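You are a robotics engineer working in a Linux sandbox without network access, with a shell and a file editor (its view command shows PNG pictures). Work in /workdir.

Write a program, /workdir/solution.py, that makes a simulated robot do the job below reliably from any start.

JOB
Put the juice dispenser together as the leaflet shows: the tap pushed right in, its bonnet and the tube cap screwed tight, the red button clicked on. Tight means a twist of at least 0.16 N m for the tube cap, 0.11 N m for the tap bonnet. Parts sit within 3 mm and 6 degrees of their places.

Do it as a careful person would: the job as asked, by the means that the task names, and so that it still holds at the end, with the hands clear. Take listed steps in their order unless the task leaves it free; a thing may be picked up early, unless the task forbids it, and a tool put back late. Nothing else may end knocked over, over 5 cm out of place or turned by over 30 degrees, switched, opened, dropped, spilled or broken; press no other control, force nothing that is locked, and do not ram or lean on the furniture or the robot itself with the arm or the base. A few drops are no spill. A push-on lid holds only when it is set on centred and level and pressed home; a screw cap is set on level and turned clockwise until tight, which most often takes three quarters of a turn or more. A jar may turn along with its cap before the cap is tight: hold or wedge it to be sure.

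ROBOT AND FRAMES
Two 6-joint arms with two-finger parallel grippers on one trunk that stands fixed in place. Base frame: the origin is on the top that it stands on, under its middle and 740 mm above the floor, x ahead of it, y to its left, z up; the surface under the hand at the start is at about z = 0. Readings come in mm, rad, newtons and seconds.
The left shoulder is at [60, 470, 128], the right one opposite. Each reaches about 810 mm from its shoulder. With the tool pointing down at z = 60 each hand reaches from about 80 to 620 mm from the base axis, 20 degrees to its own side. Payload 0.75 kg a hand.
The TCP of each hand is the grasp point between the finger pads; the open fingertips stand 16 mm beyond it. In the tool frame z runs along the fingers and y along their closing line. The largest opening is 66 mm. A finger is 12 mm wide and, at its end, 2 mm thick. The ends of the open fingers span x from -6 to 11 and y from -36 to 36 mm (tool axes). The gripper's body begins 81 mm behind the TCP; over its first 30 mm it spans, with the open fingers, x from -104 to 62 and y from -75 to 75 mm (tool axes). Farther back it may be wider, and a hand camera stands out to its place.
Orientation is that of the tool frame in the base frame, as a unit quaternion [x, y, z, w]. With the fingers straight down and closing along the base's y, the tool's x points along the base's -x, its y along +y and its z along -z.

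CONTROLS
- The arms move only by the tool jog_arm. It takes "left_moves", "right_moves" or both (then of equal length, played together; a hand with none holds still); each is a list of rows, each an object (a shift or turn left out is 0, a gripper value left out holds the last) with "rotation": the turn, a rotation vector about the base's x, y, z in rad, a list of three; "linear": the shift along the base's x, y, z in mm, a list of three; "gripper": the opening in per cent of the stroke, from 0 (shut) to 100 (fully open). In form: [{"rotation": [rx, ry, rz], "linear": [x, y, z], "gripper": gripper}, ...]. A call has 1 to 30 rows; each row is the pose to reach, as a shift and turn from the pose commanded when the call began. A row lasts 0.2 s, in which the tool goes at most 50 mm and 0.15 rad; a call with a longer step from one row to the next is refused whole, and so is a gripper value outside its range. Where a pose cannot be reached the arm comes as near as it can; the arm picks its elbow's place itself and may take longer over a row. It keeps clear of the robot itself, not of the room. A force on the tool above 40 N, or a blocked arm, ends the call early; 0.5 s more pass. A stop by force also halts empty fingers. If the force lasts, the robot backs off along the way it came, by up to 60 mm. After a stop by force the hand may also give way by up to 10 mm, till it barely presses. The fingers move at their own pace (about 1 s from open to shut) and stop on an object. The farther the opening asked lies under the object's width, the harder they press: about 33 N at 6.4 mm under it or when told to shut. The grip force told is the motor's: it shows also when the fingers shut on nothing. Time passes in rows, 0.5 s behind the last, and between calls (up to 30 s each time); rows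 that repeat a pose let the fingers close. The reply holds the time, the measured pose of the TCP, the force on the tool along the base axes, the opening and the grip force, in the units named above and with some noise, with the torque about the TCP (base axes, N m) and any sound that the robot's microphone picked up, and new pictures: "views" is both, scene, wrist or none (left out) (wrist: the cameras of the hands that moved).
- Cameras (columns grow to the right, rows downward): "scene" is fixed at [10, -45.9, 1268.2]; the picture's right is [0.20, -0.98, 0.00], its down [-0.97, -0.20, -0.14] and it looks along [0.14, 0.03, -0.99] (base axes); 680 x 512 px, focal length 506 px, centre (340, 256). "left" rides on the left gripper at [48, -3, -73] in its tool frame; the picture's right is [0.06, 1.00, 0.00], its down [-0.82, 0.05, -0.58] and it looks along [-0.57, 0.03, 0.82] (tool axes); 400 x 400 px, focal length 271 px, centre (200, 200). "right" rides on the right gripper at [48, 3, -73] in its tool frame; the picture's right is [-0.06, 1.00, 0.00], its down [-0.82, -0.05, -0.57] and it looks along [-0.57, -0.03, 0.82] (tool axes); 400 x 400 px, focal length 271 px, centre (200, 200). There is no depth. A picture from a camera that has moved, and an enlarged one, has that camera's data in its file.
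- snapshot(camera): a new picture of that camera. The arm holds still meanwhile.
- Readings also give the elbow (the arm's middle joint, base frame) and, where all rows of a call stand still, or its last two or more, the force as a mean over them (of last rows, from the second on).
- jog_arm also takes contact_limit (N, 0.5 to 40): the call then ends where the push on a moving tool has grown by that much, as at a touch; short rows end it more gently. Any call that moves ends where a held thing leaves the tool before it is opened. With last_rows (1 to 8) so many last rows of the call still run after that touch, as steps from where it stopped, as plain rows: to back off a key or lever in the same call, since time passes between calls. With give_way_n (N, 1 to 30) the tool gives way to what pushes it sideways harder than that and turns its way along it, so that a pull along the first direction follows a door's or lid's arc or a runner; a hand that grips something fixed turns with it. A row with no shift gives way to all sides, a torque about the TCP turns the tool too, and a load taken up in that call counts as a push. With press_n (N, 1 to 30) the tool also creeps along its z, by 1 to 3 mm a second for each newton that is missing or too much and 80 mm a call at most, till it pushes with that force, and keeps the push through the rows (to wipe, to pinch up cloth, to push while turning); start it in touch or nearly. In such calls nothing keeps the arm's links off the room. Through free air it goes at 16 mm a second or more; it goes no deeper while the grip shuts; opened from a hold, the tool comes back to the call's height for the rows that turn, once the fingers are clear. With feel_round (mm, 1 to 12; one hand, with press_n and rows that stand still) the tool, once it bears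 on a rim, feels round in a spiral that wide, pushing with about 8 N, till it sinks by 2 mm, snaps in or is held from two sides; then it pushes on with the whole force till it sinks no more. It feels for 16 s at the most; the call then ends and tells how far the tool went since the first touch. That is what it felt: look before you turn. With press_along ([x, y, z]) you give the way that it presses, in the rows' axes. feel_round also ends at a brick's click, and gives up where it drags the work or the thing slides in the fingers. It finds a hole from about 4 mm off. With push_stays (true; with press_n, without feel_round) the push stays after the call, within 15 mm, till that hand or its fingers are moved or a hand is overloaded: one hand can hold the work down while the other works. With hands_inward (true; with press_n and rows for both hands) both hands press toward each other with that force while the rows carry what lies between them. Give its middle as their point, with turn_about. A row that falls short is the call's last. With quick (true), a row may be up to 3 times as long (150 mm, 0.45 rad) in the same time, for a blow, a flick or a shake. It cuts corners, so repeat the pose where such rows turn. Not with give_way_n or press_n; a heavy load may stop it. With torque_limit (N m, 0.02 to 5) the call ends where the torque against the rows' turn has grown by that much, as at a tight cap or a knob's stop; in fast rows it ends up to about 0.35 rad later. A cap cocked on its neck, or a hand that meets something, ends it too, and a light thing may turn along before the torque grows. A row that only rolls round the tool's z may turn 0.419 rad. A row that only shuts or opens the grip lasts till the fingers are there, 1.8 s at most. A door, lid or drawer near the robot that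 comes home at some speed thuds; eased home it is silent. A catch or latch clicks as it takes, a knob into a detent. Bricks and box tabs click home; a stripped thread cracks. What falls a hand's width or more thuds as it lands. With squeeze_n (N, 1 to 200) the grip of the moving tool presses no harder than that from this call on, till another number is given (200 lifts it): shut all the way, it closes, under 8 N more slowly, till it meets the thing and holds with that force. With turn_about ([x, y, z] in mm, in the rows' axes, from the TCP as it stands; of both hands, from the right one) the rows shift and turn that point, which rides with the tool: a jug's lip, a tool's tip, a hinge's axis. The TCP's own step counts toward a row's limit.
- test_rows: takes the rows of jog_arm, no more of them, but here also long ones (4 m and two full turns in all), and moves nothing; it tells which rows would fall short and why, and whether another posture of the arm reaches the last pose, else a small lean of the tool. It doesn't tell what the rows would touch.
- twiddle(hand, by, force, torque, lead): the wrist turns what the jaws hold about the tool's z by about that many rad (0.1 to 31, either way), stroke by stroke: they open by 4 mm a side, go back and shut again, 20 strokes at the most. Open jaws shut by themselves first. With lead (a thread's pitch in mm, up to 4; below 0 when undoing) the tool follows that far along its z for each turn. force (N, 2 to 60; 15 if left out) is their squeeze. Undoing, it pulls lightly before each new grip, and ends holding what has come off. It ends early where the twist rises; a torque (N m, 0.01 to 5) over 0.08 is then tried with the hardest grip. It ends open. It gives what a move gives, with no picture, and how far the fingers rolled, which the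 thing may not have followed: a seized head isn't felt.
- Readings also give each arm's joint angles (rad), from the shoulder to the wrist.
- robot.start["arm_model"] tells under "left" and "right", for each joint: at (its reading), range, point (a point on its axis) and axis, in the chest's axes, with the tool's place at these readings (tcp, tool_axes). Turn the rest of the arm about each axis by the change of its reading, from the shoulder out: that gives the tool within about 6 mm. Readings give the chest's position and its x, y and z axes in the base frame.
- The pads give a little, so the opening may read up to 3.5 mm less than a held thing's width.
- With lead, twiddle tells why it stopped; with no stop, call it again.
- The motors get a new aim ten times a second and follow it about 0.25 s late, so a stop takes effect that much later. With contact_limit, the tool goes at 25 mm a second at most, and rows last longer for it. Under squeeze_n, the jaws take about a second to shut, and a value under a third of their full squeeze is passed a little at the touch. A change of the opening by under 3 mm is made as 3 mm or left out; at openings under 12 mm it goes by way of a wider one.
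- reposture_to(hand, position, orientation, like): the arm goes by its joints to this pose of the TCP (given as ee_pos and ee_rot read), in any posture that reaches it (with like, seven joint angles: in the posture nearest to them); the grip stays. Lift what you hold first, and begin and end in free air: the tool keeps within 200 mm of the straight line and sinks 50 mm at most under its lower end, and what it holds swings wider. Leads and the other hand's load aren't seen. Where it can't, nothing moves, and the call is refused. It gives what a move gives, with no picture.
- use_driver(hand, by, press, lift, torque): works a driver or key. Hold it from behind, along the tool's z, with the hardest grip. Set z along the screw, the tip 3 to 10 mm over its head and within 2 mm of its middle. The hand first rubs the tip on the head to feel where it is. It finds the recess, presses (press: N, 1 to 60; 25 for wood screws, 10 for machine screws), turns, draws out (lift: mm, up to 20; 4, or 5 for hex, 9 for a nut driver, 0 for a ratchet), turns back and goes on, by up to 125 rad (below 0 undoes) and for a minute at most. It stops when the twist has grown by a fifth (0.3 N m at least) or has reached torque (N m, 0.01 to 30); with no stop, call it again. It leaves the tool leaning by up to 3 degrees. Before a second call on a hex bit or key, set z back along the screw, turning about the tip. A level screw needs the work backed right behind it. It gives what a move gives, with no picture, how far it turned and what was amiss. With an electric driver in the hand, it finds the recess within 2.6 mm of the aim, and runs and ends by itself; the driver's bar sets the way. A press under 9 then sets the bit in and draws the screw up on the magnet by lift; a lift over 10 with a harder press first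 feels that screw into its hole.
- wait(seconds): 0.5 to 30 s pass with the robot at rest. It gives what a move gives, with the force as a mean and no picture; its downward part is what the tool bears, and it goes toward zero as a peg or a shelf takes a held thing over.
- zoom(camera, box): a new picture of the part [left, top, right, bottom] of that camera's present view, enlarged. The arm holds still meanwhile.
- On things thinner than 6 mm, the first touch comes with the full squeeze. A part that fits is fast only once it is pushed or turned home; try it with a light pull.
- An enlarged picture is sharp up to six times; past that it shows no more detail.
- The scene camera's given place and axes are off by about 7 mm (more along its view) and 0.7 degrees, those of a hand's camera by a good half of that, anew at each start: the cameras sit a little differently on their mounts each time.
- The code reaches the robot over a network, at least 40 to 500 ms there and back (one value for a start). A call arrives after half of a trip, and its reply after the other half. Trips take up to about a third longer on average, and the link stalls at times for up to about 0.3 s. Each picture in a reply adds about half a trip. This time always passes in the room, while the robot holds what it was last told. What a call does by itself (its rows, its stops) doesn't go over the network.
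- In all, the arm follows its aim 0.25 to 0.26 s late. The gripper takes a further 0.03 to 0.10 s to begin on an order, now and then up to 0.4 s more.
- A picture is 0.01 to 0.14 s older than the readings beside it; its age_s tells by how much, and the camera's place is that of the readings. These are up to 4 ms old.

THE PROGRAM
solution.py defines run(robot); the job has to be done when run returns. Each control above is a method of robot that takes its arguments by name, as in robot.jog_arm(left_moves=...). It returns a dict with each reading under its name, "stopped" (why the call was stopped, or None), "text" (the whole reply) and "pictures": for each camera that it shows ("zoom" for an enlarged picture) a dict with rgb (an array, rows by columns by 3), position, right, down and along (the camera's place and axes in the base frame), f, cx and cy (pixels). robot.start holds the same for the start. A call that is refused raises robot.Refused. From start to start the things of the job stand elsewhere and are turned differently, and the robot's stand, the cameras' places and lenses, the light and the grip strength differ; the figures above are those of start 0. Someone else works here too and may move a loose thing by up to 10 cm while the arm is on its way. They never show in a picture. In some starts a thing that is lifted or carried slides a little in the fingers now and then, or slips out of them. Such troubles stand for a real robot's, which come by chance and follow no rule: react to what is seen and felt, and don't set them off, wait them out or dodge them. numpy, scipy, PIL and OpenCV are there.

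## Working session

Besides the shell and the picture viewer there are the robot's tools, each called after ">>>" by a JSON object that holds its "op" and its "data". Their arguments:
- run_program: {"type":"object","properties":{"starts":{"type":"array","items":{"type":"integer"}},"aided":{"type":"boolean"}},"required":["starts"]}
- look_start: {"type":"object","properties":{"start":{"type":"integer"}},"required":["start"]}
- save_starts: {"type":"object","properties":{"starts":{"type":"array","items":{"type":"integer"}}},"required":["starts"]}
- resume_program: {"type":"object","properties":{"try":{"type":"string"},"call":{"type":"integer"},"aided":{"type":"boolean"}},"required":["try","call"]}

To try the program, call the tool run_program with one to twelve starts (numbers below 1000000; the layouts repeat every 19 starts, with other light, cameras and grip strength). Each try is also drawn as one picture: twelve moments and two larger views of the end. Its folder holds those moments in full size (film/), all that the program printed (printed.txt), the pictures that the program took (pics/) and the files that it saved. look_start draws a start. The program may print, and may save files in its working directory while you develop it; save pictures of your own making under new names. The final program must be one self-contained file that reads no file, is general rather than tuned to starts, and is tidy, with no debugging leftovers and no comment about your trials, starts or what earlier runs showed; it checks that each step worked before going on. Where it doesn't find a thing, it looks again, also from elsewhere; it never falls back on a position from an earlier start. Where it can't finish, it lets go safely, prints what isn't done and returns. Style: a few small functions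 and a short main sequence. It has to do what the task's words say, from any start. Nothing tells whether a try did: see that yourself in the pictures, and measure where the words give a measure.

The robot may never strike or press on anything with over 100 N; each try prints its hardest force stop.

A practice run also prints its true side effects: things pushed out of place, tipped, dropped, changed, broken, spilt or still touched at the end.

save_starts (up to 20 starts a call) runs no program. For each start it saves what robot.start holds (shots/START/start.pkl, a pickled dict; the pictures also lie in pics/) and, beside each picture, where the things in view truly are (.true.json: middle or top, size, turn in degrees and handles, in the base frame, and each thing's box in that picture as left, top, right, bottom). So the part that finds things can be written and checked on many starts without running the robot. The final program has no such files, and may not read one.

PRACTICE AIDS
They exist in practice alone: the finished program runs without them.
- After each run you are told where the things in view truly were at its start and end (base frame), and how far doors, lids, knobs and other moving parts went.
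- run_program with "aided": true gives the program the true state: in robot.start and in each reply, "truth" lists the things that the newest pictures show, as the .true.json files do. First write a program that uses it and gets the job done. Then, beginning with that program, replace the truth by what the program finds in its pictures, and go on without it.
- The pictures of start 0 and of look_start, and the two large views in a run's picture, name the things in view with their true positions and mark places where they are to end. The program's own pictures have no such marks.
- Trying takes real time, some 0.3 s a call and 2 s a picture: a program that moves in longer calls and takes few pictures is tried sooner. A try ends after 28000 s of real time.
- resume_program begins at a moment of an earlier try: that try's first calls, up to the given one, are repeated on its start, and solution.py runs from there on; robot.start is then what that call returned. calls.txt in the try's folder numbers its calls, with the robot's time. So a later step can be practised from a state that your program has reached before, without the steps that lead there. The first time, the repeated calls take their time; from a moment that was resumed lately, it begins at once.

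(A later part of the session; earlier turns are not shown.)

```bash
cd /workdir; cat src/g_steps.py src/h_main.py
```

```text
# ---------------------------------------------------------------- fitting the parts

# Where a part ends in its parent, and how much it can shift there. The heights are counted from that place along the
# way out: where the hand looks, where the part meets the opening, how far it slides in freely, and where it is let go.
# Then the push that it gets, and the things that guide it there.
Seat = namedtuple('Seat', 'parent place play looks mouth free rest force marks')
SWING = adjoint(shift(y=TAP_OUT)) @ spread(1.5, 0.5, 0.003, 0.05) @ adjoint(shift(y=TAP_OUT)).T
SNUG = spread(1, 1, 0.015, 0.01)
SEATS = {
    'pan': Seat('stand', shift(0, -122.1, 6), SNUG, (36, 18), 6, 1, 0, 0, ['stand']),
    'grid': Seat('stand', shift(0, -122.1, 10), SNUG, (43, 25), 13, 2, 0, 0, ['stand']),
    'block': Seat('stand', shift(z=112), SNUG, (53, 35), 23, 0, 0, 3, ['stand']),
    'tank': Seat('stand', shift(z=135), spread(1.2, 0.3, 0.002, 0.04), (42, 24), 12, 0, 0, 3, ['stand']),
    'tap': Seat('tank', shift(0, -TAP_OUT, SPIGOT_HEIGHT), SWING + SNUG, (50, 35), 21, 10, 0, 14, ['stand', 'tank']),
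    'plunger': Seat('tap', shift(z=-6.3), spread(1, 0.7, 0.04, 0.01), (55, 42), 29.3, 0, 0, 2, ['tap']),
    'bonnet': Seat('tap', shift(z=11), SNUG, (58, 42), 20, 12.4, 6, 5, ['tap', 'plunger']),
    'button': Seat('tap', shift(z=32), SNUG, (37, 21), 12, 4, 0, 32, ['tap', 'plunger']),
    'tube': Seat('tank', shift(z=4), spread(1, 1.5, 0.02, 0.01), (132, 60, 28), 17, 0, 0, 3, ['stand', 'tank']),
    'cap': Seat('tube', shift(z=108), SNUG, (40, 24), 12, 6, 6, 4, ['tube']),
    'lid': Seat('tank', shift(z=112), SNUG, (45, 25), 8, 0, 0, 8, ['stand', 'tank']),
}
ON_TAP = ('plunger', 'bonnet', 'button')
DITHER = (0, 0), (1, 0), (-1, 0), (0, 1), (0, -1), (1.8, 0), (-1.8, 0)


def seat_of(cell, thing):
    """The pose in which the part belongs, and the way out of it."""
    seat = SEATS[thing.name]
    pose = cell.things[seat.parent].pose
    if thing.name != 'tap':
        return pose @ seat.place, pose[:3, Z]
    if thing.base:
        # A fitted tap shows better than the clear tank how that is turned.
        x, y, _ = apply(inv(pose), thing.pose[:3, 3])
        pose = pose @ turn(Z, np.arctan2(x, -y))
    return pose @ seat.place, -pose[:3, Y]


def expect_seated(cell, thing, doubt=0):
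    pose = seat_of(cell, thing)[0]
    if thing.name == 'tank':
        pose = pose @ turn(Z, heading(inv(pose) @ thing.pose) / 2)
    cell.expect(thing, pose, SEATS[thing.name].play + spread(doubt, doubt, 0, 0))


def misfit(cell, thing, height):
    """How far a part is beside its seat, how far above the given height, and by what angle it is askew."""
    pose, out = seat_of(cell, thing)
    offset = thing.pose[:3, 3] - pose[:3, 3]
    if thing.round:
        angle = np.arccos(min(thing.pose[:3, Z] @ pose[:3, Z], 1))
    else:
        angle = min(apart(thing.pose, pose @ spin)[1] for spin in thing.handle.turns)
    return norm(np.cross(offset, out)), offset @ out - height, angle


def look_at_seat(cell, arm, thing, afresh):
    """Measures the things that guide a part, which may have shifted, and the part if it is held."""
    seat = SEATS[thing.name]
    view = cell.hand_view(arm, seat_of(cell, thing)[0][:3, 3] + 25 * UP, 2 if thing.name in ON_TAP else 1)
    if arm.held:
        check_hold(cell, view, arm)
    seen = []
    for mark in (cell.things[name] for name in seat.marks):
        if afresh and mark.name in SEATS:
            expect_seated(cell, mark, 1)
        seen.append(cell.sight(view, mark))
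    return view if seen[0] or seen[-1] else None


def clear_look(cell, arm, tool):
    """The tool pose beside the given one from which the camera sees most of what is around the held part's seat."""
    (seat, out), target, lens = seat_of(cell, arm.held), cell.things[SEATS[arm.held.name].parent], arm.lens
    ways = np.outer(np.cos(circle(8)), seat[:3, X]) + np.outer(np.sin(circle(8)), np.cross(out, seat[:3, X]))
    steps = np.concatenate([0 * ways[:1]] + [r * ways for r in (12, 24, 36, 52)])
    poses = np.array([shift(*step) @ tool for step in steps])
    cost, shown = effort(cell, arm, poses, [], arm.gap, load=arm.load), []
    for pose in poses:
        into = inv(pose @ cell.survey.mount(lens.stance))
        lens.blockers = [(other.model, into @ (pose @ arm.grip if other is arm.held else other.pose))
                         for other in cell.known(but=[target]) if other is arm.held or other.base]
        points = apply(target.pose, lens.project(target.model, into @ target.pose)[0])
        shown.append(np.sum(1 / (1 + (norm(points - seat[:3, 3], axis=1) / 50) ** 4)))
    return poses[np.argmin(0.2 * cost + norm(steps, axis=1) / 150 - np.array(shown) / max(*shown, 1))]


def tool_over(cell, arm, spin, height, aside=(0, 0)):
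    """The tool pose that holds the part at this height over its seat; a part for the stem is kept in line with it."""
    thing = arm.held
    pose, out = seat_of(cell, thing)
    if 'plunger' in SEATS[thing.name].marks:
        stem = apply(inv(pose) @ cell.things['plunger'].pose, 50 * UP)
        pose = pose @ shift(*stem[:2] * np.clip((height - 8) / 6, thing.name == 'button', 1))
    tool = shift(*height * out) @ pose @ spin @ inv(arm.grip)
    across = tool[:3, Y] - out * (tool[:3, Y] @ out)
    return shift(*aside[0] * np.cross(across, out) + aside[1] * across) @ tool


def enter(cell, arm, spin, aside):
    """Feels the held part into its opening, and pushes it home or centres it there; tells whether it went."""
    seat = SEATS[arm.held.name]
    out = seat_of(cell, arm.held)[1]
    arm.glide(tool_over(cell, arm, spin, seat.looks[-1]))
    arm.glide(tool_over(cell, arm, spin, seat.mouth + 8, aside), 5)
    arm.settle(tool_over(cell, arm, spin, seat.mouth + 3, aside), 0.45 + np.abs(out))
    drag = max(arm.force @ out, 2)
    for height in max(seat.mouth - 7.5, seat.free), seat.free:
        goal = tool_over(cell, arm, spin, height, aside)
        arm.slide(goal, -out)
        arm.push(goal, -out, drag + 4, -2.5)
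        if -arm.error(goal)[:3] @ out > 3.5:
            return False
    goal = tool_over(cell, arm, spin, seat.rest, aside)
    if seat.force:
        arm.push(goal, -out, min(seat.force + max(arm.force @ out, 0), 35), 6)
    else:
        arm.settle(tool_over(cell, arm, spin, 1), (0.7, 0.7, 1))
    return -arm.error(goal)[:3] @ out < 3 and (cell.snapped or arm.held.name != 'button')


def insert(cell, arm, spin):
    """Brings the held part to its seat by sight, trying a little to each side if it does not go in."""
    thing = arm.held
    seat = SEATS[thing.name]
    cell.travel(arm, tool_over(cell, arm, spin, seat.looks[0]))
    arm.way_out = seat_of(cell, thing)[1]
    for attempt, aside in enumerate(DITHER):
        seen = False
        for k, height in enumerate(seat.looks[-1:] if attempt else seat.looks):
            arm.glide(tool_over(cell, arm, spin, height), 8)
            arm.glide(clear_look(cell, arm, tool_over(cell, arm, spin, height)))
            seen |= bool(look_at_seat(cell, arm, thing, k == 0))
        if not seen:
            raise Trouble(f'the place for the {thing.name} does not show')
        if enter(cell, arm, spin, aside):
            return
        arm.relax()
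    arm.glide(tool_over(cell, arm, spin, seat.looks[0]), 8)
    raise Trouble(f'the {thing.name} does not go in')


def is_seated(cell, arm, thing, height):
    """Looks from several sides whether the part sits at this height over its seat."""
    seat = SEATS[thing.name]
    marks, pose = [cell.things[name] for name in seat.marks if name != 'plunger'], thing.pose
    for mark in marks:
        if mark.name in SEATS:
            expect_seated(cell, mark)
    cell.expect(thing, pose, seat.play + spread(2, 2.5, 0.025, 0.02))
    seen, thing.base = inspect(cell, arm, marks + [thing]), cell.things[seat.parent]
    beside, above, askew = misfit(cell, thing, height)
    seated = seen and beside < (2.7 if thing.name == 'grid' else 4.5) and abs(above) < 2.5 and askew < 0.1
    if not (seen if thing.name == 'tap' else seated):
        thing.base = None
    return seated


def brace(cell, arm, busy):
    """Holds the tank down at the back of its rim, with shut fingers, clear of the other arm's postures."""
    slants = np.radians(np.arange(-50, 51, 10))
    poses = cell.things['tank'].pose @ np.array(
        [turn(Z, side) @ shift(0, 63.5, 120) @ turn(Z, slant) @ turn(X, PI / 2 + 0.36) @ turn(Z, roll) @ shift(x, 0, 8)
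         for side in np.radians([45, -45, 55, -55]) for roll, x in ((PI / 2, 11.3), (-PI / 2, -15.7)) for slant in slants])
    cost = effort(cell, arm, shift(z=14) @ poses, [25 * UP], 0) + 0.5 * np.tile(np.abs(slants), 8)
    ok = np.isfinite(cost)
    room = np.min([arm.room_beside(joints_for(arm.side, poses[ok]), q) for q in busy], axis=0, initial=np.inf)
    cost[ok] += np.where(room > 0, 0.05 * np.maximum(40 - room, 0), np.inf)
    if np.isinf(cost.min()):
        raise Trouble(f'the {arm.name} arm cannot hold the tank down')
    pose = poses[cost.argmin()]
    cell.travel(arm, shift(z=35) @ pose, 0)
    arm.glide(shift(z=14) @ pose)
    arm.settle(shift(z=12) @ pose, (2, 2, 2))
    arm.glide(shift(z=6) @ pose, 3)
    arm.push(pose, -UP, max(arm.force[Z], 0) + 18, 12)


def withdraw(cell, arm):
    """Lifts the hand off whatever it touches and parks the arm."""
    if np.abs(arm.joints - REST).max() > 0.1:
        arm.relax()
        clear = shift(*30 * arm.way_out) @ arm.pose
        if cell.clearance(arm, arm.joints, load=arm.load) < 8 and slack(joints_for(arm.side, clear)) > -0.1:
            arm.glide(clear)
        cell.travel(arm, REST)


def approach(cell, thing):
    """The pose in which a part belongs, and the offsets from it that it comes by."""
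    (goal, out), looks = seat_of(cell, thing), SEATS[thing.name].looks
    return goal, np.outer([looks[-1], looks[0]], out)


def fit(cell, thing):
    """Fetches a part, sets it in its place and checks it."""
    seat = SEATS[thing.name]
    if misfit(cell, thing, 0)[0] < 5 and is_seated(cell, nearest_arm(cell, thing), thing, seat.rest):
        return
    _, arm, _, spin = fetch(cell, thing, *approach(cell, thing), [cell.right] if thing.name in ON_TAP else cell.arms)
    if thing.name in ON_TAP:
        tools = [tool_over(cell, arm, spin, height) for height in (0, *seat.looks)]
        brace(cell, arm.other, joints_for(arm.side, np.array(tools)))
    insert(cell, arm, spin)
    if thing.name == 'tap':
        arm.way_out = -arm.pose[:3, Z]
    release(cell, arm, 31)
    withdraw(cell, arm.other)
    if not is_seated(cell, arm, thing, seat.rest):
        raise Trouble(f'the {thing.name} does not sit in its place')


# ---------------------------------------------------------------- bringing the stand within reach

# Where the left hand reaches tap and tube from straight above, with the stand's front toward the robot or away from it.
WORKPLACES = shift(255, 55) @ turn(Z, -PI / 2), shift(195, 60) @ turn(Z, PI / 2)
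RING_PINCHES = np.concatenate([turn(Z, side) @ shift(y=69) @ half @ from_above(143, TILTS[:7])
                               for side in np.radians(np.arange(-150, 151, 15)) for half in turns(2)])
# The point of the stand about which its friction on the table acts, and how far that friction is spread.
FOOT_CENTRE, FOOT_RADIUS = np.array([0, -30, 0]), 90


def workplace(cell):
    return min(WORKPLACES, key=lambda pose: apart(pose, cell.things['stand'].pose)[1])


def clear_the_way(cell, stand):
    """Moves loose parts out of the path along which the stand is to be drawn."""
    path = [(stand.model[:1], pose) for pose in between(stand.pose, workplace(cell), 30, 0.1)]
    for thing in cell.known():
        if thing.handle and not thing.base:
            points = apply(thing.pose, SURFACE[thing.name]) * (1, 1, 0)
            if min(distance(model, pose, points).min() for model, pose in path) < 25:
                move_aside(cell, thing, path)


def drag(cell, arm, stand, goal):
    """Draws the stand by its ring toward the goal, pinching where it will turn as it should."""
    pinches = stand.pose @ RING_PINCHES
    moves = (goal @ RING_PINCHES - pinches)[:, :3, 3] * (1, 1, 0)
    levers = (pinches[:, :3, 3] - apply(stand.pose, FOOT_CENTRE)) * (1, 1, 0)
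    yaws = np.cross(levers, moves)[:, Z] / (FOOT_RADIUS ** 2 + (levers ** 2).sum(1))
    cost = 10 * np.abs(yaws - to_vector(goal @ inv(stand.pose))[5]) + np.arccos(-pinches[:, Z, Z].clip(-1, 1))
    cost += effort(cell, arm, pinches, [40 * UP], 26, [stand])
    cost += effort(cell, arm, goal @ RING_PINCHES, [40 * UP], 26, [stand])
    if np.isinf(cost.min()):
        raise Trouble('the stand is out of reach')
    pinch, move, yaw = RING_PINCHES[cost.argmin()], moves[cost.argmin()], yaws[cost.argmin()]
    cell.travel(arm, shift(z=40) @ stand.pose @ pinch, 26)
    spot(cell, arm, stand)
    arm.glide(shift(z=5) @ stand.pose @ pinch)
    arm.settle(stand.pose @ pinch, (1.5, 1.5, 1))
    start = arm.pose
    arm.set_gap(0)
    for share in np.linspace(0, 1, int(norm(move) / 20) + 2)[1:]:
        arm.push(nudged(start, share * np.r_[move, 0, 0, yaw]), move / norm(move), 33, 0)
    arm.relax()
    cell.expect(stand, arm.pose @ inv(start) @ stand.pose, on_table(stand.pose, 6, 0.1))
    arm.set_gap(26)
    arm.glide(shift(z=45) @ arm.pose)
    next(views_of(cell, arm, apply(stand.pose, np.array([0, -30, 80])), (260, 340), 1), None)
    spot(cell, arm, stand)


def bring_near(cell, stand):
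    """Draws the stand, a short way at a time, to where the screw caps can be turned."""
    clear_the_way(cell, stand)
    for _ in range(12):
        goal = workplace(cell)
        length, angle = apart(stand.pose, goal)
        if length < 12 and angle < 0.15:
            return withdraw(cell, cell.left)
        drag(cell, cell.left, stand, between(stand.pose, goal, 80, 0.4)[0])
    raise Trouble('the stand does not come within reach')


def fit_in_stand(cell, thing):
    """Fits a part where the stand is, if an arm can; else draws the stand near and takes the tank out of the way."""
    stand, tank = cell.things['stand'], cell.things['tank']
    if misfit(cell, thing, 0)[0] > 30 and best_carry(cell, thing, thing.pose, *approach(cell, thing)).cost > 5:
        bring_near(cell, stand)
        goal, offsets = approach(cell, thing)
        if apart(tank.pose, goal)[0] < 230 and np.isinf(best_carry(cell, thing, thing.pose, goal, offsets).cost):
            move_aside(cell, tank, [([Tube(130, 0, 10)], goal)])
    fit(cell, thing)


# ---------------------------------------------------------------- screwing

def free_rolls(cell, arm, foot, gap):
    """The longest run of postures, in clockwise order, in which the upright hand can be around a cap with its foot there."""
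    q = np.tile(joints_for(arm.side, shift(*foot) @ from_above(9, [0], 0)[0]), (113, 1))
    q[:, 5] = -arm.side * np.linspace(-2.8, 2.8, len(q))
    near = [other for other in cell.known() if norm(other.pose[:2, 3] - foot[:2]) < 10 and other.name != 'tank']
    free = (slack(q) > -0.1) & (cell.clearance(arm, q, gap, near) > 3.5)
    runs = np.split(np.arange(len(q)), np.flatnonzero(np.diff(free)) + 1)
    run = max(runs, key=lambda run: free[run].sum() - 0.02 * abs(run.mean() - len(q) / 2))
    if free[run].sum() < 8:
        raise Trouble('there is no room to turn the hand')
    return q[run]


def straddle(cell, arm, thing):
    """Brings the open, upright fingers around a fitted part; returns the postures through which they can turn it."""
    rolls = free_rolls(cell, arm, thing.pose[:3, 3], opening(thing, 9))
    for height in 38, 22:
        cell.travel(arm, shift(z=height) @ chain(arm.side, rolls[len(rolls) // 2])[-1], opening(thing, 12))
        view = look_at_seat(cell, arm, thing, True) or cell.hand_view(arm)
        cell.expect(thing, thing.pose, spread(2, 2, 0.02, 0.01))
        if not cell.sight(view, thing):
            raise Trouble(f'the {thing.name} does not show')
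        rolls = free_rolls(cell, arm, thing.pose[:3, 3], opening(thing, 9))
    tool = chain(arm.side, rolls[len(rolls) // 2])[-1]
    arm.settle(shift(z=20) @ tool, (1, 1, 3))
    arm.glide(shift(z=3) @ tool, 5)
    return rolls


def regrip(cell, arm, thing, tool):
    """Opens the fingers around the thing, takes them to the tool pose and shuts them."""
    arm.relax()
    arm.set_gap(opening(thing, 9))
    arm.follow([joints_for(arm.side, tool)])
    arm.settle(tool, (0.8, 0.8, 1))
    arm.set_gap(0)
    if abs(arm.gap + 1.5 - thing.handle.width) > 4:
        raise Trouble(f'the fingers miss the {thing.name}')


def leave(cell, arm, thing):
    """Lets go of a screwed part and checks that it is right down."""
    arm.relax()
    arm.set_gap(opening(thing, 9))
    arm.glide(shift(z=35) @ arm.pose)
    expect_seated(cell, thing)
    if not is_seated(cell, arm, thing, 0):
        raise Trouble(f'the {thing.name} is not right down')


def tighten(arm, tool, span, torque, force=None):
    """Turns the gripped part clockwise from the tool pose by up to the span; tells whether it took the torque."""
    turned, twist = 0.0, 0.0
    while turned < span - 0.02:
        step = min(0.07 if twist > 0.08 or force else 0.22, span - turned)
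        arm.bear(tool @ turn(Z, turned), tool @ turn(Z, turned + step), force)
        turned, twist = turned + step, arm.twist()
        if twist > torque - 0.04 and arm.twist(4) > torque:
            return True
    return False


def screw_bonnet(cell, bonnet):
    arm = cell.left
    rolls = straddle(cell, arm, bonnet)
    tool, span = chain(arm.side, rolls[0])[-1], abs(rolls[-1, 5] - rolls[0, 5])
    left = max(misfit(cell, bonnet, 0)[1], 0)
    for turned in np.arange(0, 10 * PI, span):
        regrip(cell, arm, bonnet, shift(z=-min(turned / PI, left)) @ tool)
        if tighten(arm, shift(z=-min(turned / PI, left)) @ tool, span, 0.18):
            return leave(cell, arm, bonnet)
    raise Trouble('the bonnet does not come tight')


def wedge(cell, arm, cap, tool):
    """Leans the tube till its foot jams in the socket and turns the cap on; tells whether it came tight."""
    foot = cell.things['tube'].pose[:3, 3]
    inward = SHOULDER[arm.side] - foot
    pivot = shift(*foot) @ turn(Z, np.arctan2(inward[Y], inward[X])) @ shift(x=20)
    leans = pivot @ turn(Y, np.radians([0, 0, 0, 0, 3, 6, 8, 10, 11, 12, 13])) @ inv(pivot) @ tool
    regrip(cell, arm, cap, tool)
    for last, pose in zip(leans, leans[1:]):
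        arm.bear(last, pose, 12)
    tight = tighten(arm, leans[-1], 1.1, 0.23, 12)
    arm.relax()
    leans = leans[:2:-1] @ turn(Z, to_vector(inv(leans[-1]) @ arm.pose)[5])
    for last, pose in zip(leans, leans[1:]):
        arm.bear(last, pose, 8)
    return tight


def screw_cap(cell, cap):
    """Runs the cap down while pressing the tube against its socket, and then tightens it with the tube wedged."""
    arm = cell.left
    rolls = straddle(cell, arm, cap)
    left, span = max(misfit(cell, cap, 0)[1], 0), abs(rolls[-1, 5] - rolls[0, 5])
    for turned in np.arange(0, 4.6 * PI, span):
        tool = shift(z=-min(1.5 * turned / PI, left)) @ chain(arm.side, rolls[0])[-1]
        regrip(cell, arm, cap, tool)
        poses = tool @ turn(Z, np.r_[0, 0, np.arange(0, span, 0.4)])
        for last, pose in zip(poses, poses[1:]):
            arm.bear(last, pose, 13)
            if arm.twist() > 0.2:
                break
    tool = shift(z=-left) @ chain(arm.side, rolls[np.abs(rolls[:, 5] - 0.4 * arm.side).argmin()])[-1]
    if not any(wedge(cell, arm, cap, tool) for _ in range(10)):
        raise Trouble('the cap does not come tight')
    leave(cell, arm, cap)


# ---------------------------------------------------------------- the tap

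def push_home(cell, tap):
    """Takes the fitted tap from above, pushes it right in and swings the tank to the middle of its notch."""
    arm, stand = cell.left, cell.things['stand']

    def tool():
        rolls = free_rolls(cell, arm, apply(tap.pose, 11 * UP), 46)
        return chain(arm.side, rolls[len(rolls) // 2])[-1]

    cell.travel(arm, shift(z=50) @ tool(), 46)
    cell.sight(cell.hand_view(arm, tap.pose[:3, 3], 2), tap)
    arm.settle(shift(z=40) @ tool(), (1.5, 1.5, 6))
    arm.glide(shift(z=4) @ tool(), 6)
    arm.settle(tool(), (1, 1, 1.5))
    arm.set_gap(0)
    out = seat_of(cell, tap)[1]
    arm.push(arm.pose, -out, max(arm.force @ out, 3) + 11, 20)
    arm.relax()
    cell.put(tap, seat_of(cell, tap)[0])
    aside = apply(inv(stand.pose), tap.pose[:3, 3])[X]
    start, goal = arm.pose, shift(*-aside * stand.pose[:3, X]) @ tool()
    goal[:3, :3] = (start @ turn(Z, aside / TAP_OUT))[:3, :3]
    arm.settle(goal, (1, 1, 3))
    arm.relax()
    arm.set_gap(46)
    arm.glide(shift(z=45) @ arm.pose)
    cell.put(tap.base, stand.pose @ SEATS['tank'].place)
    cell.put(tap, tap.base.pose @ SEATS['tap'].place)


def fit_tap(cell, tap):
    """Fits the tap; one that already sticks in its spigot only needs pushing home."""
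    if not tap.base:
        return fit(cell, tap)
    square_up(cell, tap)


def square_up(cell, tap):
    """Works the tap till it is seen to be right in and in the middle of the stand's front."""
    for _ in range(3):
        seated = is_seated(cell, cell.left, tap, 0)
        if not tap.base:
            raise Trouble('the tap does not show in its spigot')
        aside = apply(inv(cell.things['stand'].pose), tap.pose[:3, 3])[X]
        if seated and abs(aside) < 2.2 and misfit(cell, tap, 0)[1] < 1.8:
            return
        push_home(cell, tap)
    raise Trouble('the tap does not stay right in and straight')


def check_tap(cell, tap):
    """Squares up the finished tap, which the screwing may have drawn out or swung aside."""
    tap.model = WHOLE_TAP
    for name in ON_TAP:
        cell.things[name].pose = cell.things[name].base = None
    cell.put(tap, cell.things['stand'].pose @ SEATS['tank'].place @ SEATS['tap'].place)
    square_up(cell, tap)


# ---------------------------------------------------------------- the job

def free_hands(cell):
    """Lays down what the hands still hold and parks the arms."""
    for arm in sorted(cell.arms, key=lambda arm: not arm.held):
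        arm.relax()
        if not (arm.held and arm.gap > arm.held.handle.width - 6 and cell.sight_held(cell.hand_view(arm), arm, 0.2)):
            arm.held = None
            arm.set_gap(arm.gap + 12)
        withdraw(cell, arm)
    for arm in cell.arms:
        if arm.held:
            lay_by(cell, arm)


def recover(cell):
    """Frees the hands after a mishap and finds out where the thing last handled has got to."""
    free_hands(cell)
    thing = cell.focus
    cell.expect(thing, thing.pose, spread(4, 3, 0.06, 0.08))
    if not inspect(cell, nearest_arm(cell, thing), [thing]):
        find(cell, thing)


def persist(cell, action, thing):
    """Does a step and parks the arms, starting over when it goes wrong."""
    cell.focus = thing
    for attempt in range(5):
        try:
            if attempt:
                recover(cell)
                park(cell)
            action(cell, thing)
            return park(cell)
        except Trouble as trouble:
            print(f'{thing.name}: {trouble}')
    raise Trouble(f'too much goes wrong with the {thing.name}')


def park(cell):
    for arm in cell.arms:
        withdraw(cell, arm)


STEPS = [('fit the drip pan', fit_in_stand, 'pan'), ('fit the drip grid', fit_in_stand, 'grid'),
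         ('fit the cooling block', fit_in_stand, 'block'), ('bring the stand within reach', bring_near, 'stand'),
         ('fit the tank', fit, 'tank'), ('push the tap in', fit_tap, 'tap'), ('fit the plunger', fit, 'plunger'),
         ('set the bonnet on', fit, 'bonnet'), ('screw the bonnet tight', screw_bonnet, 'bonnet'),
         ('click the button on', fit, 'button'), ('fit the ice tube', fit, 'tube'),
         ('set the cap on', fit, 'cap'), ('screw the cap tight', screw_cap, 'cap'),
         ('square the tap up', check_tap, 'tap'), ('put the lid on', fit, 'lid')]


def let_go(cell):
    """Frees the hands; what cannot be laid on a free spot is lowered onto whatever is below it."""
    with suppress(Trouble):
        free_hands(cell)
    for arm in cell.arms:
        with suppress(Trouble):
            if arm.held:
                arm.push(shift(z=-arm.pose[Z, 3]) @ arm.pose, -UP, 14, 0)
                release(cell, arm, 50)


def run(robot):
    cell, to_do = Cell(robot), list(STEPS)
    try:
        look_around(cell)
        while to_do:
            _, action, name = to_do[0]
            persist(cell, action, cell.things[name])
            to_do.pop(0)
    except Trouble as trouble:
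        let_go(cell)
        print(f'Stopped: {trouble}. Not done:', ', '.join(step[0] for step in to_do))
```

```bash
cd /workdir; cat src/e_looking.py src/b_parts.py
```

```text
# ---------------------------------------------------------------- finding things

REST = np.array([0, -0.2, 0.9, 0, 1.9, 0])
# Postures from which a hand overlooks its half of the table.
STATIONS = np.array([(waist, -0.45, 1.49, 0, 2.08, 0) for waist in (0.15, 0.8, 1.45)]
                    + [(waist, 0.21, 0.98, 0, 1.95, 0) for waist in (1.15, 0.75, 0.35)])
HAND_CAMERA = np.array([48, 0, -73.0])
FREE_SIGHT = np.array([-np.sin(0.36), 0, np.cos(0.36)])


def station_views(cell):
    views = []
    for arm in cell.arms:
        for q in STATIONS:
            if cell.clearance(arm, q, FULL_GAP) > 25:
                cell.travel(arm, q, FULL_GAP)
                views.append(cell.hand_view(arm))
        cell.travel(arm, REST)
    return views


def viewpoints(cell, arm, point, distances, count, room):
    """Free postures, as unlike each other as may be, in which the hand's camera sees the point ahead of the fingers."""
    spin, lean, roll = cell.random.uniform((-PI, 0, -PI), (PI, 1.1, PI), (2000, 3)).T
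    poses = turn(Z, spin) @ turn(Y, lean) @ turn(Z, roll) @ turn(Y, PI)
    sight = HAND_CAMERA + cell.random.uniform(*distances, (len(poses), 1)) * FREE_SIGHT
    poses[:, :3, 3] = point - np.einsum('nij,nj->ni', poses[:, :3, :3], sight)
    q, eyes = joints_for(arm.side, poses), (poses @ shift(*HAND_CAMERA))[:, :3, 3]
    ok = (poses[:, Z, :3] @ FREE_SIGHT < -0.7) & (slack(q) > 0.05) & (np.abs(q[:, 3]) < 1.3)
    for thing in cell.known(but=[cell.things['clutter']]):
        if distance(thing.model, thing.pose, point) > 8:
            ok &= ~hidden(thing.model, apply(inv(thing.pose), point), apply(inv(thing.pose), eyes))
    if ok.any():
        ok[ok] = cell.clearance(arm, q[ok], FULL_GAP) > room
    q, traits = q[ok], np.c_[q * (2, 2, 2, 1.5, 1.5, 0.6), eyes * 4 / distances[0]][ok]
    chosen = list(norm(q - arm.joints, axis=1).argsort()[:1])
    while 0 < len(chosen) < min(count, len(q)):
        chosen.append(norm(traits[:, None] - traits[chosen], axis=2).min(1).argmax())
    return list(q[chosen])


def views_of(cell, arm, point, distances, count, room=25, zoom=1):
    """Takes pictures of a point from several sides, one after the other."""
    postures = viewpoints(cell, arm, point, distances, count, room)
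    while postures:
        cell.travel(arm, postures.pop(int(norm(np.array(postures) - arm.joints, axis=1).argmin())), FULL_GAP)
        yield cell.hand_view(arm, point, zoom)


def inspect(cell, arm, things):
    """Measures things from three sides around the last of them; tells whether that one showed."""
    small, seen = EXTENT[things[-1].name] < 60, 0
    points = apply(things[-1].pose, SURFACE[things[-1].name])
    top = np.r_[points.mean(0)[:2], points[:, Z].max() + 1]
    for view in views_of(cell, arm, top, (190, 250), 3, zoom=2 if small and np.ptp(points[:, Z]) < 60 else 1):
        seen += [cell.sight(view, thing) for thing in things][-1]
    for thing in things:
        cell.put(thing, cell.survey.places[thing.place])
    return seen >= 2


def nearest_arm(cell, thing):
    return min(cell.arms, key=lambda arm: norm(thing.pose[:3, 3] - SHOULDER[arm.side]))


def overlaps(cell, thing, pose):
    """Whether a thing at this pose would stand inside another one."""
    points = apply(pose, SURFACE[thing.name])
    return any(np.mean(distance(other.model, other.pose, points) < 1) > 0.15
               for other in cell.known(but=[thing, cell.things['clutter']]) if not other.base)


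def support(cell, views, thing, pose):
    """How strongly the views agree that the thing is at this pose, and the sightings that speak for it."""
    merits, sightings = [], []
    for view in views:
        if cell.in_view(view, thing, pose) > 0.5:
            guess, doubt = cell.survey.preview(view.stance, pose)
            fit = cell.match(view, thing, guess, doubt + on_table(pose, 2, 0.05))
            merits.append(min(fit.score / CLARITY.get(thing.name, 1), 1) * (0.3 + tint(view, thing.name, fit.pose)))
            if merits[-1] > 0.3:
                sightings.append((view.stance, fit))
    weights = 0.7 ** np.arange(len(merits))
    return np.dot(sorted(merits, reverse=True), weights) / (0.4 + weights.sum()), sightings


def search(cell, views, things):
    """Looks for things anywhere on the table; returns those that it does not find."""
    hints = {thing: [] for thing in things}
    for view in views:
        view.blockers = []
        overhead = Overhead(view, cell.survey.camera(view.stance)[0])
        for thing in things:
            thing.pose = None
            hints[thing] += overhead.candidates(thing.name)
    for thing in things:
        poses = []
        for _, pose in sorted(hints[thing], key=lambda hint: -hint[0]):
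            if len(poses) < 6 and not overlaps(cell, thing, pose) and all(np.dot(apart(pose, p), (1, 40)) > 14 for p in poses):
                poses.append(pose)
        merit, sightings, pose = max(((*support(cell, views, thing, pose), pose) for pose in poses),
                                     key=lambda found: found[0], default=(0, [], None))
        if merit > 0.3:
            cell.expect(thing, pose, on_table(pose, 30, 0.2))
            cell.survey.sightings += [(stance, thing.place, fit) for stance, fit in sightings]
            cell.survey.solve()
            thing.pose = cell.survey.places[thing.place]
    return [thing for thing in things if thing.pose is None]


def find(cell, thing):
    """Looks for a thing that is not where it was, first around there and then all over the table."""
    thing.base, views, before = None, [], thing.pose
    if before is not None:
        arm = nearest_arm(cell, thing)
        views = list(views_of(cell, arm, before[:3, 3] * (1, 1, 0), (300, 400), 4))
        cell.travel(arm, REST)
    for _ in range(3):
        if views and not search(cell, views, [thing]):
            thing.pose, pose = before, thing.pose
            return cell.put(thing, pose)
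        thing.pose = before
        views += station_views(cell)
    raise Trouble(f'the {thing.name} is nowhere to be seen')


def calibrate(cell, arm):
    """Measures the stand, and the clearest things around it, from very different postures."""
    things, seen = cell.things, 0
    for view in views_of(cell, arm, apply(things['stand'].pose, np.array([0, -20, 100])), (260, 380), 6, 39):
        seen += cell.sight(view, things['stand'])
        for thing in (things[name] for name in ('block', 'grid', 'cap', 'lid')):
            if thing.pose is not None and cell.in_view(view, thing, thing.pose) > 0.8:
                cell.sight(view, thing, 0.55)
    cell.travel(arm, REST)
    if seen < 3:
        raise Trouble(f'the {arm.name} hand does not see the stand')


def look_around(cell):
    """Finds the stand and the parts, and calibrates both arms."""
    things = cell.things
    for arm in cell.arms:
        arm.follow([np.r_[arm.joints[0], REST[1:]], REST], gap=FULL_GAP)
    views = station_views(cell)
    for name in 'stand', 'leaflet':
        search(cell, views, [things[name]])
    if things['stand'].pose is None:
        find(cell, things['stand'])
    for arm in cell.arms:
        calibrate(cell, arm)
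    missing = search(cell, views, [things[name] for name in list(LOOKS)[2:]])
    for point in table_grid([(150, -300), (500, 301)], 300).reshape(-1, 3):
        if missing:
            arm = cell.left if point[Y] > 0 else cell.right
            views += views_of(cell, arm, point, (300, 380), 2)
            cell.travel(arm, REST)
            missing = search(cell, views, missing)
    if missing:
        raise Trouble('not found: ' + ', '.join(thing.name for thing in missing))
    things['clutter'].pose = None
    cell.expect(things['plunger'], things['holder'].pose @ shift(35, -21, 10), spread(3, 0.5, 0.02, 0.01))
    things['plunger'].base = things['holder']


# ---------------------------------------------------------------- the parts
# A part's origin is the middle of its foot. The stand's lies under its column and
# the tap's where its two axes cross. The front of stand, tank and tap is their -y.

ALONG_Y = turn(X, -PI / 2)
LEANING = shift(y=-96.5) @ turn(X, -PI / 6)
HEXAGON = [np.array([np.cos(a), 0, np.sin(a)]) for a in np.arange(7) * PI / 3 + PI / 6]
SPIGOT_HEIGHT, TAP_OUT = 20.5, 121.5
MODELS = {
    'stand': [Box((147.5, 235.7, 11.2), shift(y=-44.3), 'top'), Tube(71, 11.2, 112), Tube(71, 112, 147, 67, drawn='top'),
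              ring(66.9, 112.3), rectangle(93, 59.1, 11.2, y=-122.1, dark=True)]
    + [Box((21.2, 16.2, 23), shift(x, y, 112)) for x in (-28.9, 28.9) for y in (-37.4, 37.4)]
    + [Box((10.8, 43, 23), shift(x, 0, 112)) for x in (-54.1, 54.1)],
    'pan': [Box((90, 56, 1), drawn=None), rectangle(90.4, 55.7, 15.5), rectangle(84.9, 51.2, 15.5), rectangle(81.1, 45.9, 2)]
    + [Box((90, 2, 14), shift(y=y), None) for y in (-26.7, 26.7)]
    + [Box((2, 56, 14), shift(x=x), None) for x in (-43.7, 43.7)],
    'grid': [Box((80, 46, 21), drawn='top')] + [rectangle(4.2, 35, 21, x, dark=True) for x in range(-32, 33, 8)],
    'block': [Box((95, 56, 21), drawn='top')],
    'tank': [Tube(65, 0, 120, 62, drawn='top', opaque=False), Tube(65, 0, 3, opaque=False),
             Tube(25.3, 3, 21, 21.1, drawn='top', opaque=False),
             Tube(12.9, -87.3, -63, place=shift(z=SPIGOT_HEIGHT) @ ALONG_Y),
             Line([9.9 * c + (0, -87.4, SPIGOT_HEIGHT) for c in HEXAGON], dark=True)],
    'tap': [Tube(12, -16, 22.5), ring(8.3, 23), Tube(5.8, -32, -16), Tube(9.5, 8, 29, place=ALONG_Y), Tube(12.3, 29, 34, place=ALONG_Y),
            Tube(8, 34, 55, place=ALONG_Y, drawn=None), Line([9.3 * c + (0, 54.5, 0) for c in HEXAGON])]
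    + [Line([9.3 * c + (0, y, 0) for y in (35, 54)]) for c in HEXAGON[:6]],
    'plunger': [Tube(6.1, 0, 24), Tube(3.5, 24, 49.4), ring(2.8, 50.2)],
    'bonnet': [Tube(16.2, 0, 15.3), ring(4.3, 16)],
    'button': [Tube(11, 0, 13), Tube(8, 13, 16, drawn='top')],
    'tube': [Tube(20, 0, 120, 18.3)],
    'cap': [Tube(24.15, 0, 15.8)],
    'lid': [Tube(67, 7.8, 10), Tube(45, 0, 18, drawn=None), Tube(20, 18, 28, drawn=None, opaque=False), Tube(12.7, 32.5, 46.2)],
    'holder': [Box((110, 80, 22), drawn='top'), Tube(6.6, 21, 22.05, place=shift(-30, -21), drawn='top'),
               Box((20, 8, 7), shift(-28, 27, 22), None)],
    'leaflet': [Box((420, 4, 306), LEANING @ shift(y=2), None), Box((420, 130, 100), shift(y=31), None),
                Line(apply(LEANING, np.array([(-210, 0, 200), (-210, 0, 0), (210, 0, 0), (210, 0, 200)])))],
    'pole': [Tube(50, 0, 60), Tube(25, 0, 1300)],
    'clutter': [Box((1600, 1600, 130))],
}
WHOLE_TAP = MODELS['tap'] + [Tube(16.2, 11, 26.3), Tube(11, 32, 45), Tube(8, 45, 48, drawn='top')]
CLARITY = {'tank': 0.45}


def surface_points(model):
    """Points that outline the solid shapes of a model."""
    return np.vstack([apply(s.place, s.edges(np.array([1e3, 0, 0]), 12)[0]) for s in model if s.solid and s.drawn]
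                     or [model[1].edges(None, 12)[0]])


SURFACE = {name: surface_points(model) for name, model in MODELS.items()}
EXTENT = {name: norm(points[:, :2], axis=1).max() for name, points in SURFACE.items()}


def dots(width, depth, z, y=0.0, count=4):
    u, v = np.meshgrid(np.linspace(-0.5, 0.5, count), np.linspace(-0.5, 0.5, count))
    return np.c_[width * u.ravel(), depth * v.ravel() + y, np.full(u.size, z)]


def turns(count, share=1.0):
    return turn(Z, circle(count) * share)


# What is looked for on the table, large things first: in which poses it is tried, and where it shows which colour.
LOOKS = {
    'stand': (turns(90), {'dark': dots(125, 60, 10, -TAP_OUT), 'pale': dots(70, 40, 112)}),
    'leaflet': (turn(Z, np.radians(np.arange(-120, -59))), {'pale': apply(LEANING @ turn(X, PI / 2), dots(400, 80, 0, 50, 6))}),
    'lid': (turns(1), {'dark': dots(12, 12, 46), 'grey': dots(80, 80, 15, count=2)}),
    'block': (turns(24, 0.5), {'blue': dots(82, 44, 21)}),
    'holder': (turns(60), {'wood': dots(96, 66, 22), 'dark': dots(3, 3, 22, -21, 2) + (-30, 0, 0)}),
    'tank': (turns(48), {'dark': dots(12, 10, 30, -77)}),
    'grid': (turns(24, 0.5), {'dark': dots(70, 36, 21)}),
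    'pan': (turns(24, 0.5), {'grey': dots(66, 32, 3)}),
    'cap': (turns(1), {'blue': dots(26, 26, 16)}),
    'tube': (turns(1), {'dark': dots(20, 20, 120)}),
    'tap': (np.concatenate([turns(36) @ shift(z=12.2) @ turn(Y, roll) for roll in (PI / 2, -PI / 2)]),
            {'dark': np.array([(0, 0, -12), (0, 0, 4), (0, 0, 18), (0, 18, 0), (0, 0, -26)]), 'grey': np.array([(0, 43, 0), (0, 50, 0)])}),
    'button': (turns(1), {'red': dots(10, 10, 16)}),
    'bonnet': (turns(1), {'pale': dots(15, 15, 15, count=2)}),
}


def from_above(z, tilts, x=2.0):
    """Tool poses that close along y on a point at this height, leaning by the given angles."""
    return np.array([shift(z=z) @ turn(Y, PI + tilt) @ shift(-x, 0, -10) for tilt in tilts])


# A part's width in the fingers, the tool poses that grasp it, and the turns that leave it the same.
Handle = namedtuple('Handle', 'width grasps turns')
TILTS = np.radians([0, 8, -8, 16, -16, 24, -24, 32, -32, 40, -40])
HANDLES = {
    'pan': Handle(56, np.concatenate([shift(x) @ from_above(14.8, TILTS) for x in (0, 20, -20, 32, -32)]), turns(2)),
    'grid': Handle(46, np.concatenate([shift(x) @ from_above(21.3, TILTS) for x in (0, 20, -20, 30, -30)]), turns(2)),
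    'block': Handle(56, np.concatenate([shift(x) @ from_above(15, TILTS) for x in (0, 5, -5)]), turns(2)),
    'tank': Handle(3, np.concatenate([side @ shift(y=r) @ from_above(102, TILTS) for side in turns(24) for r in (-63.5, 63.5)]),
                   turns(1)),
    'tap': Handle(55, np.array([shift(z=-4.5) @ turn(Z, tilt) @ turn(Y, side) @ turn(Z, roll) @ shift(-2.5, 0, -9)
                                for tilt in TILTS for side in (PI / 2, -PI / 2) for roll in (PI / 2, -PI / 2)]), turns(1)),
    'plunger': Handle(7, from_above(43, TILTS), turns(36)),
    'bonnet': Handle(32.6, from_above(9, TILTS, 0), turns(36)),
    'button': Handle(22, from_above(9, TILTS), turns(36)),
    'tube': Handle(40, from_above(104, TILTS), turns(36)),
    'cap': Handle(48.6, from_above(9, TILTS, 0), turns(36)),
    'lid': Handle(25.4, from_above(39.5, TILTS), turns(36)),
}
# The tap's spout and shank serve only to move it about on the table.
TAP_ENDS = [Handle(width, np.concatenate([place @ turn(Y, side) @ turn(Z, across) @ half @ from_above(0, TILTS)
                                          for side in (PI / 2, -PI / 2) for half in turns(2)]), turns(1))
            for width, place, across in ((11.6, shift(z=-25), 0), (18, shift(y=46), PI / 2))]
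```

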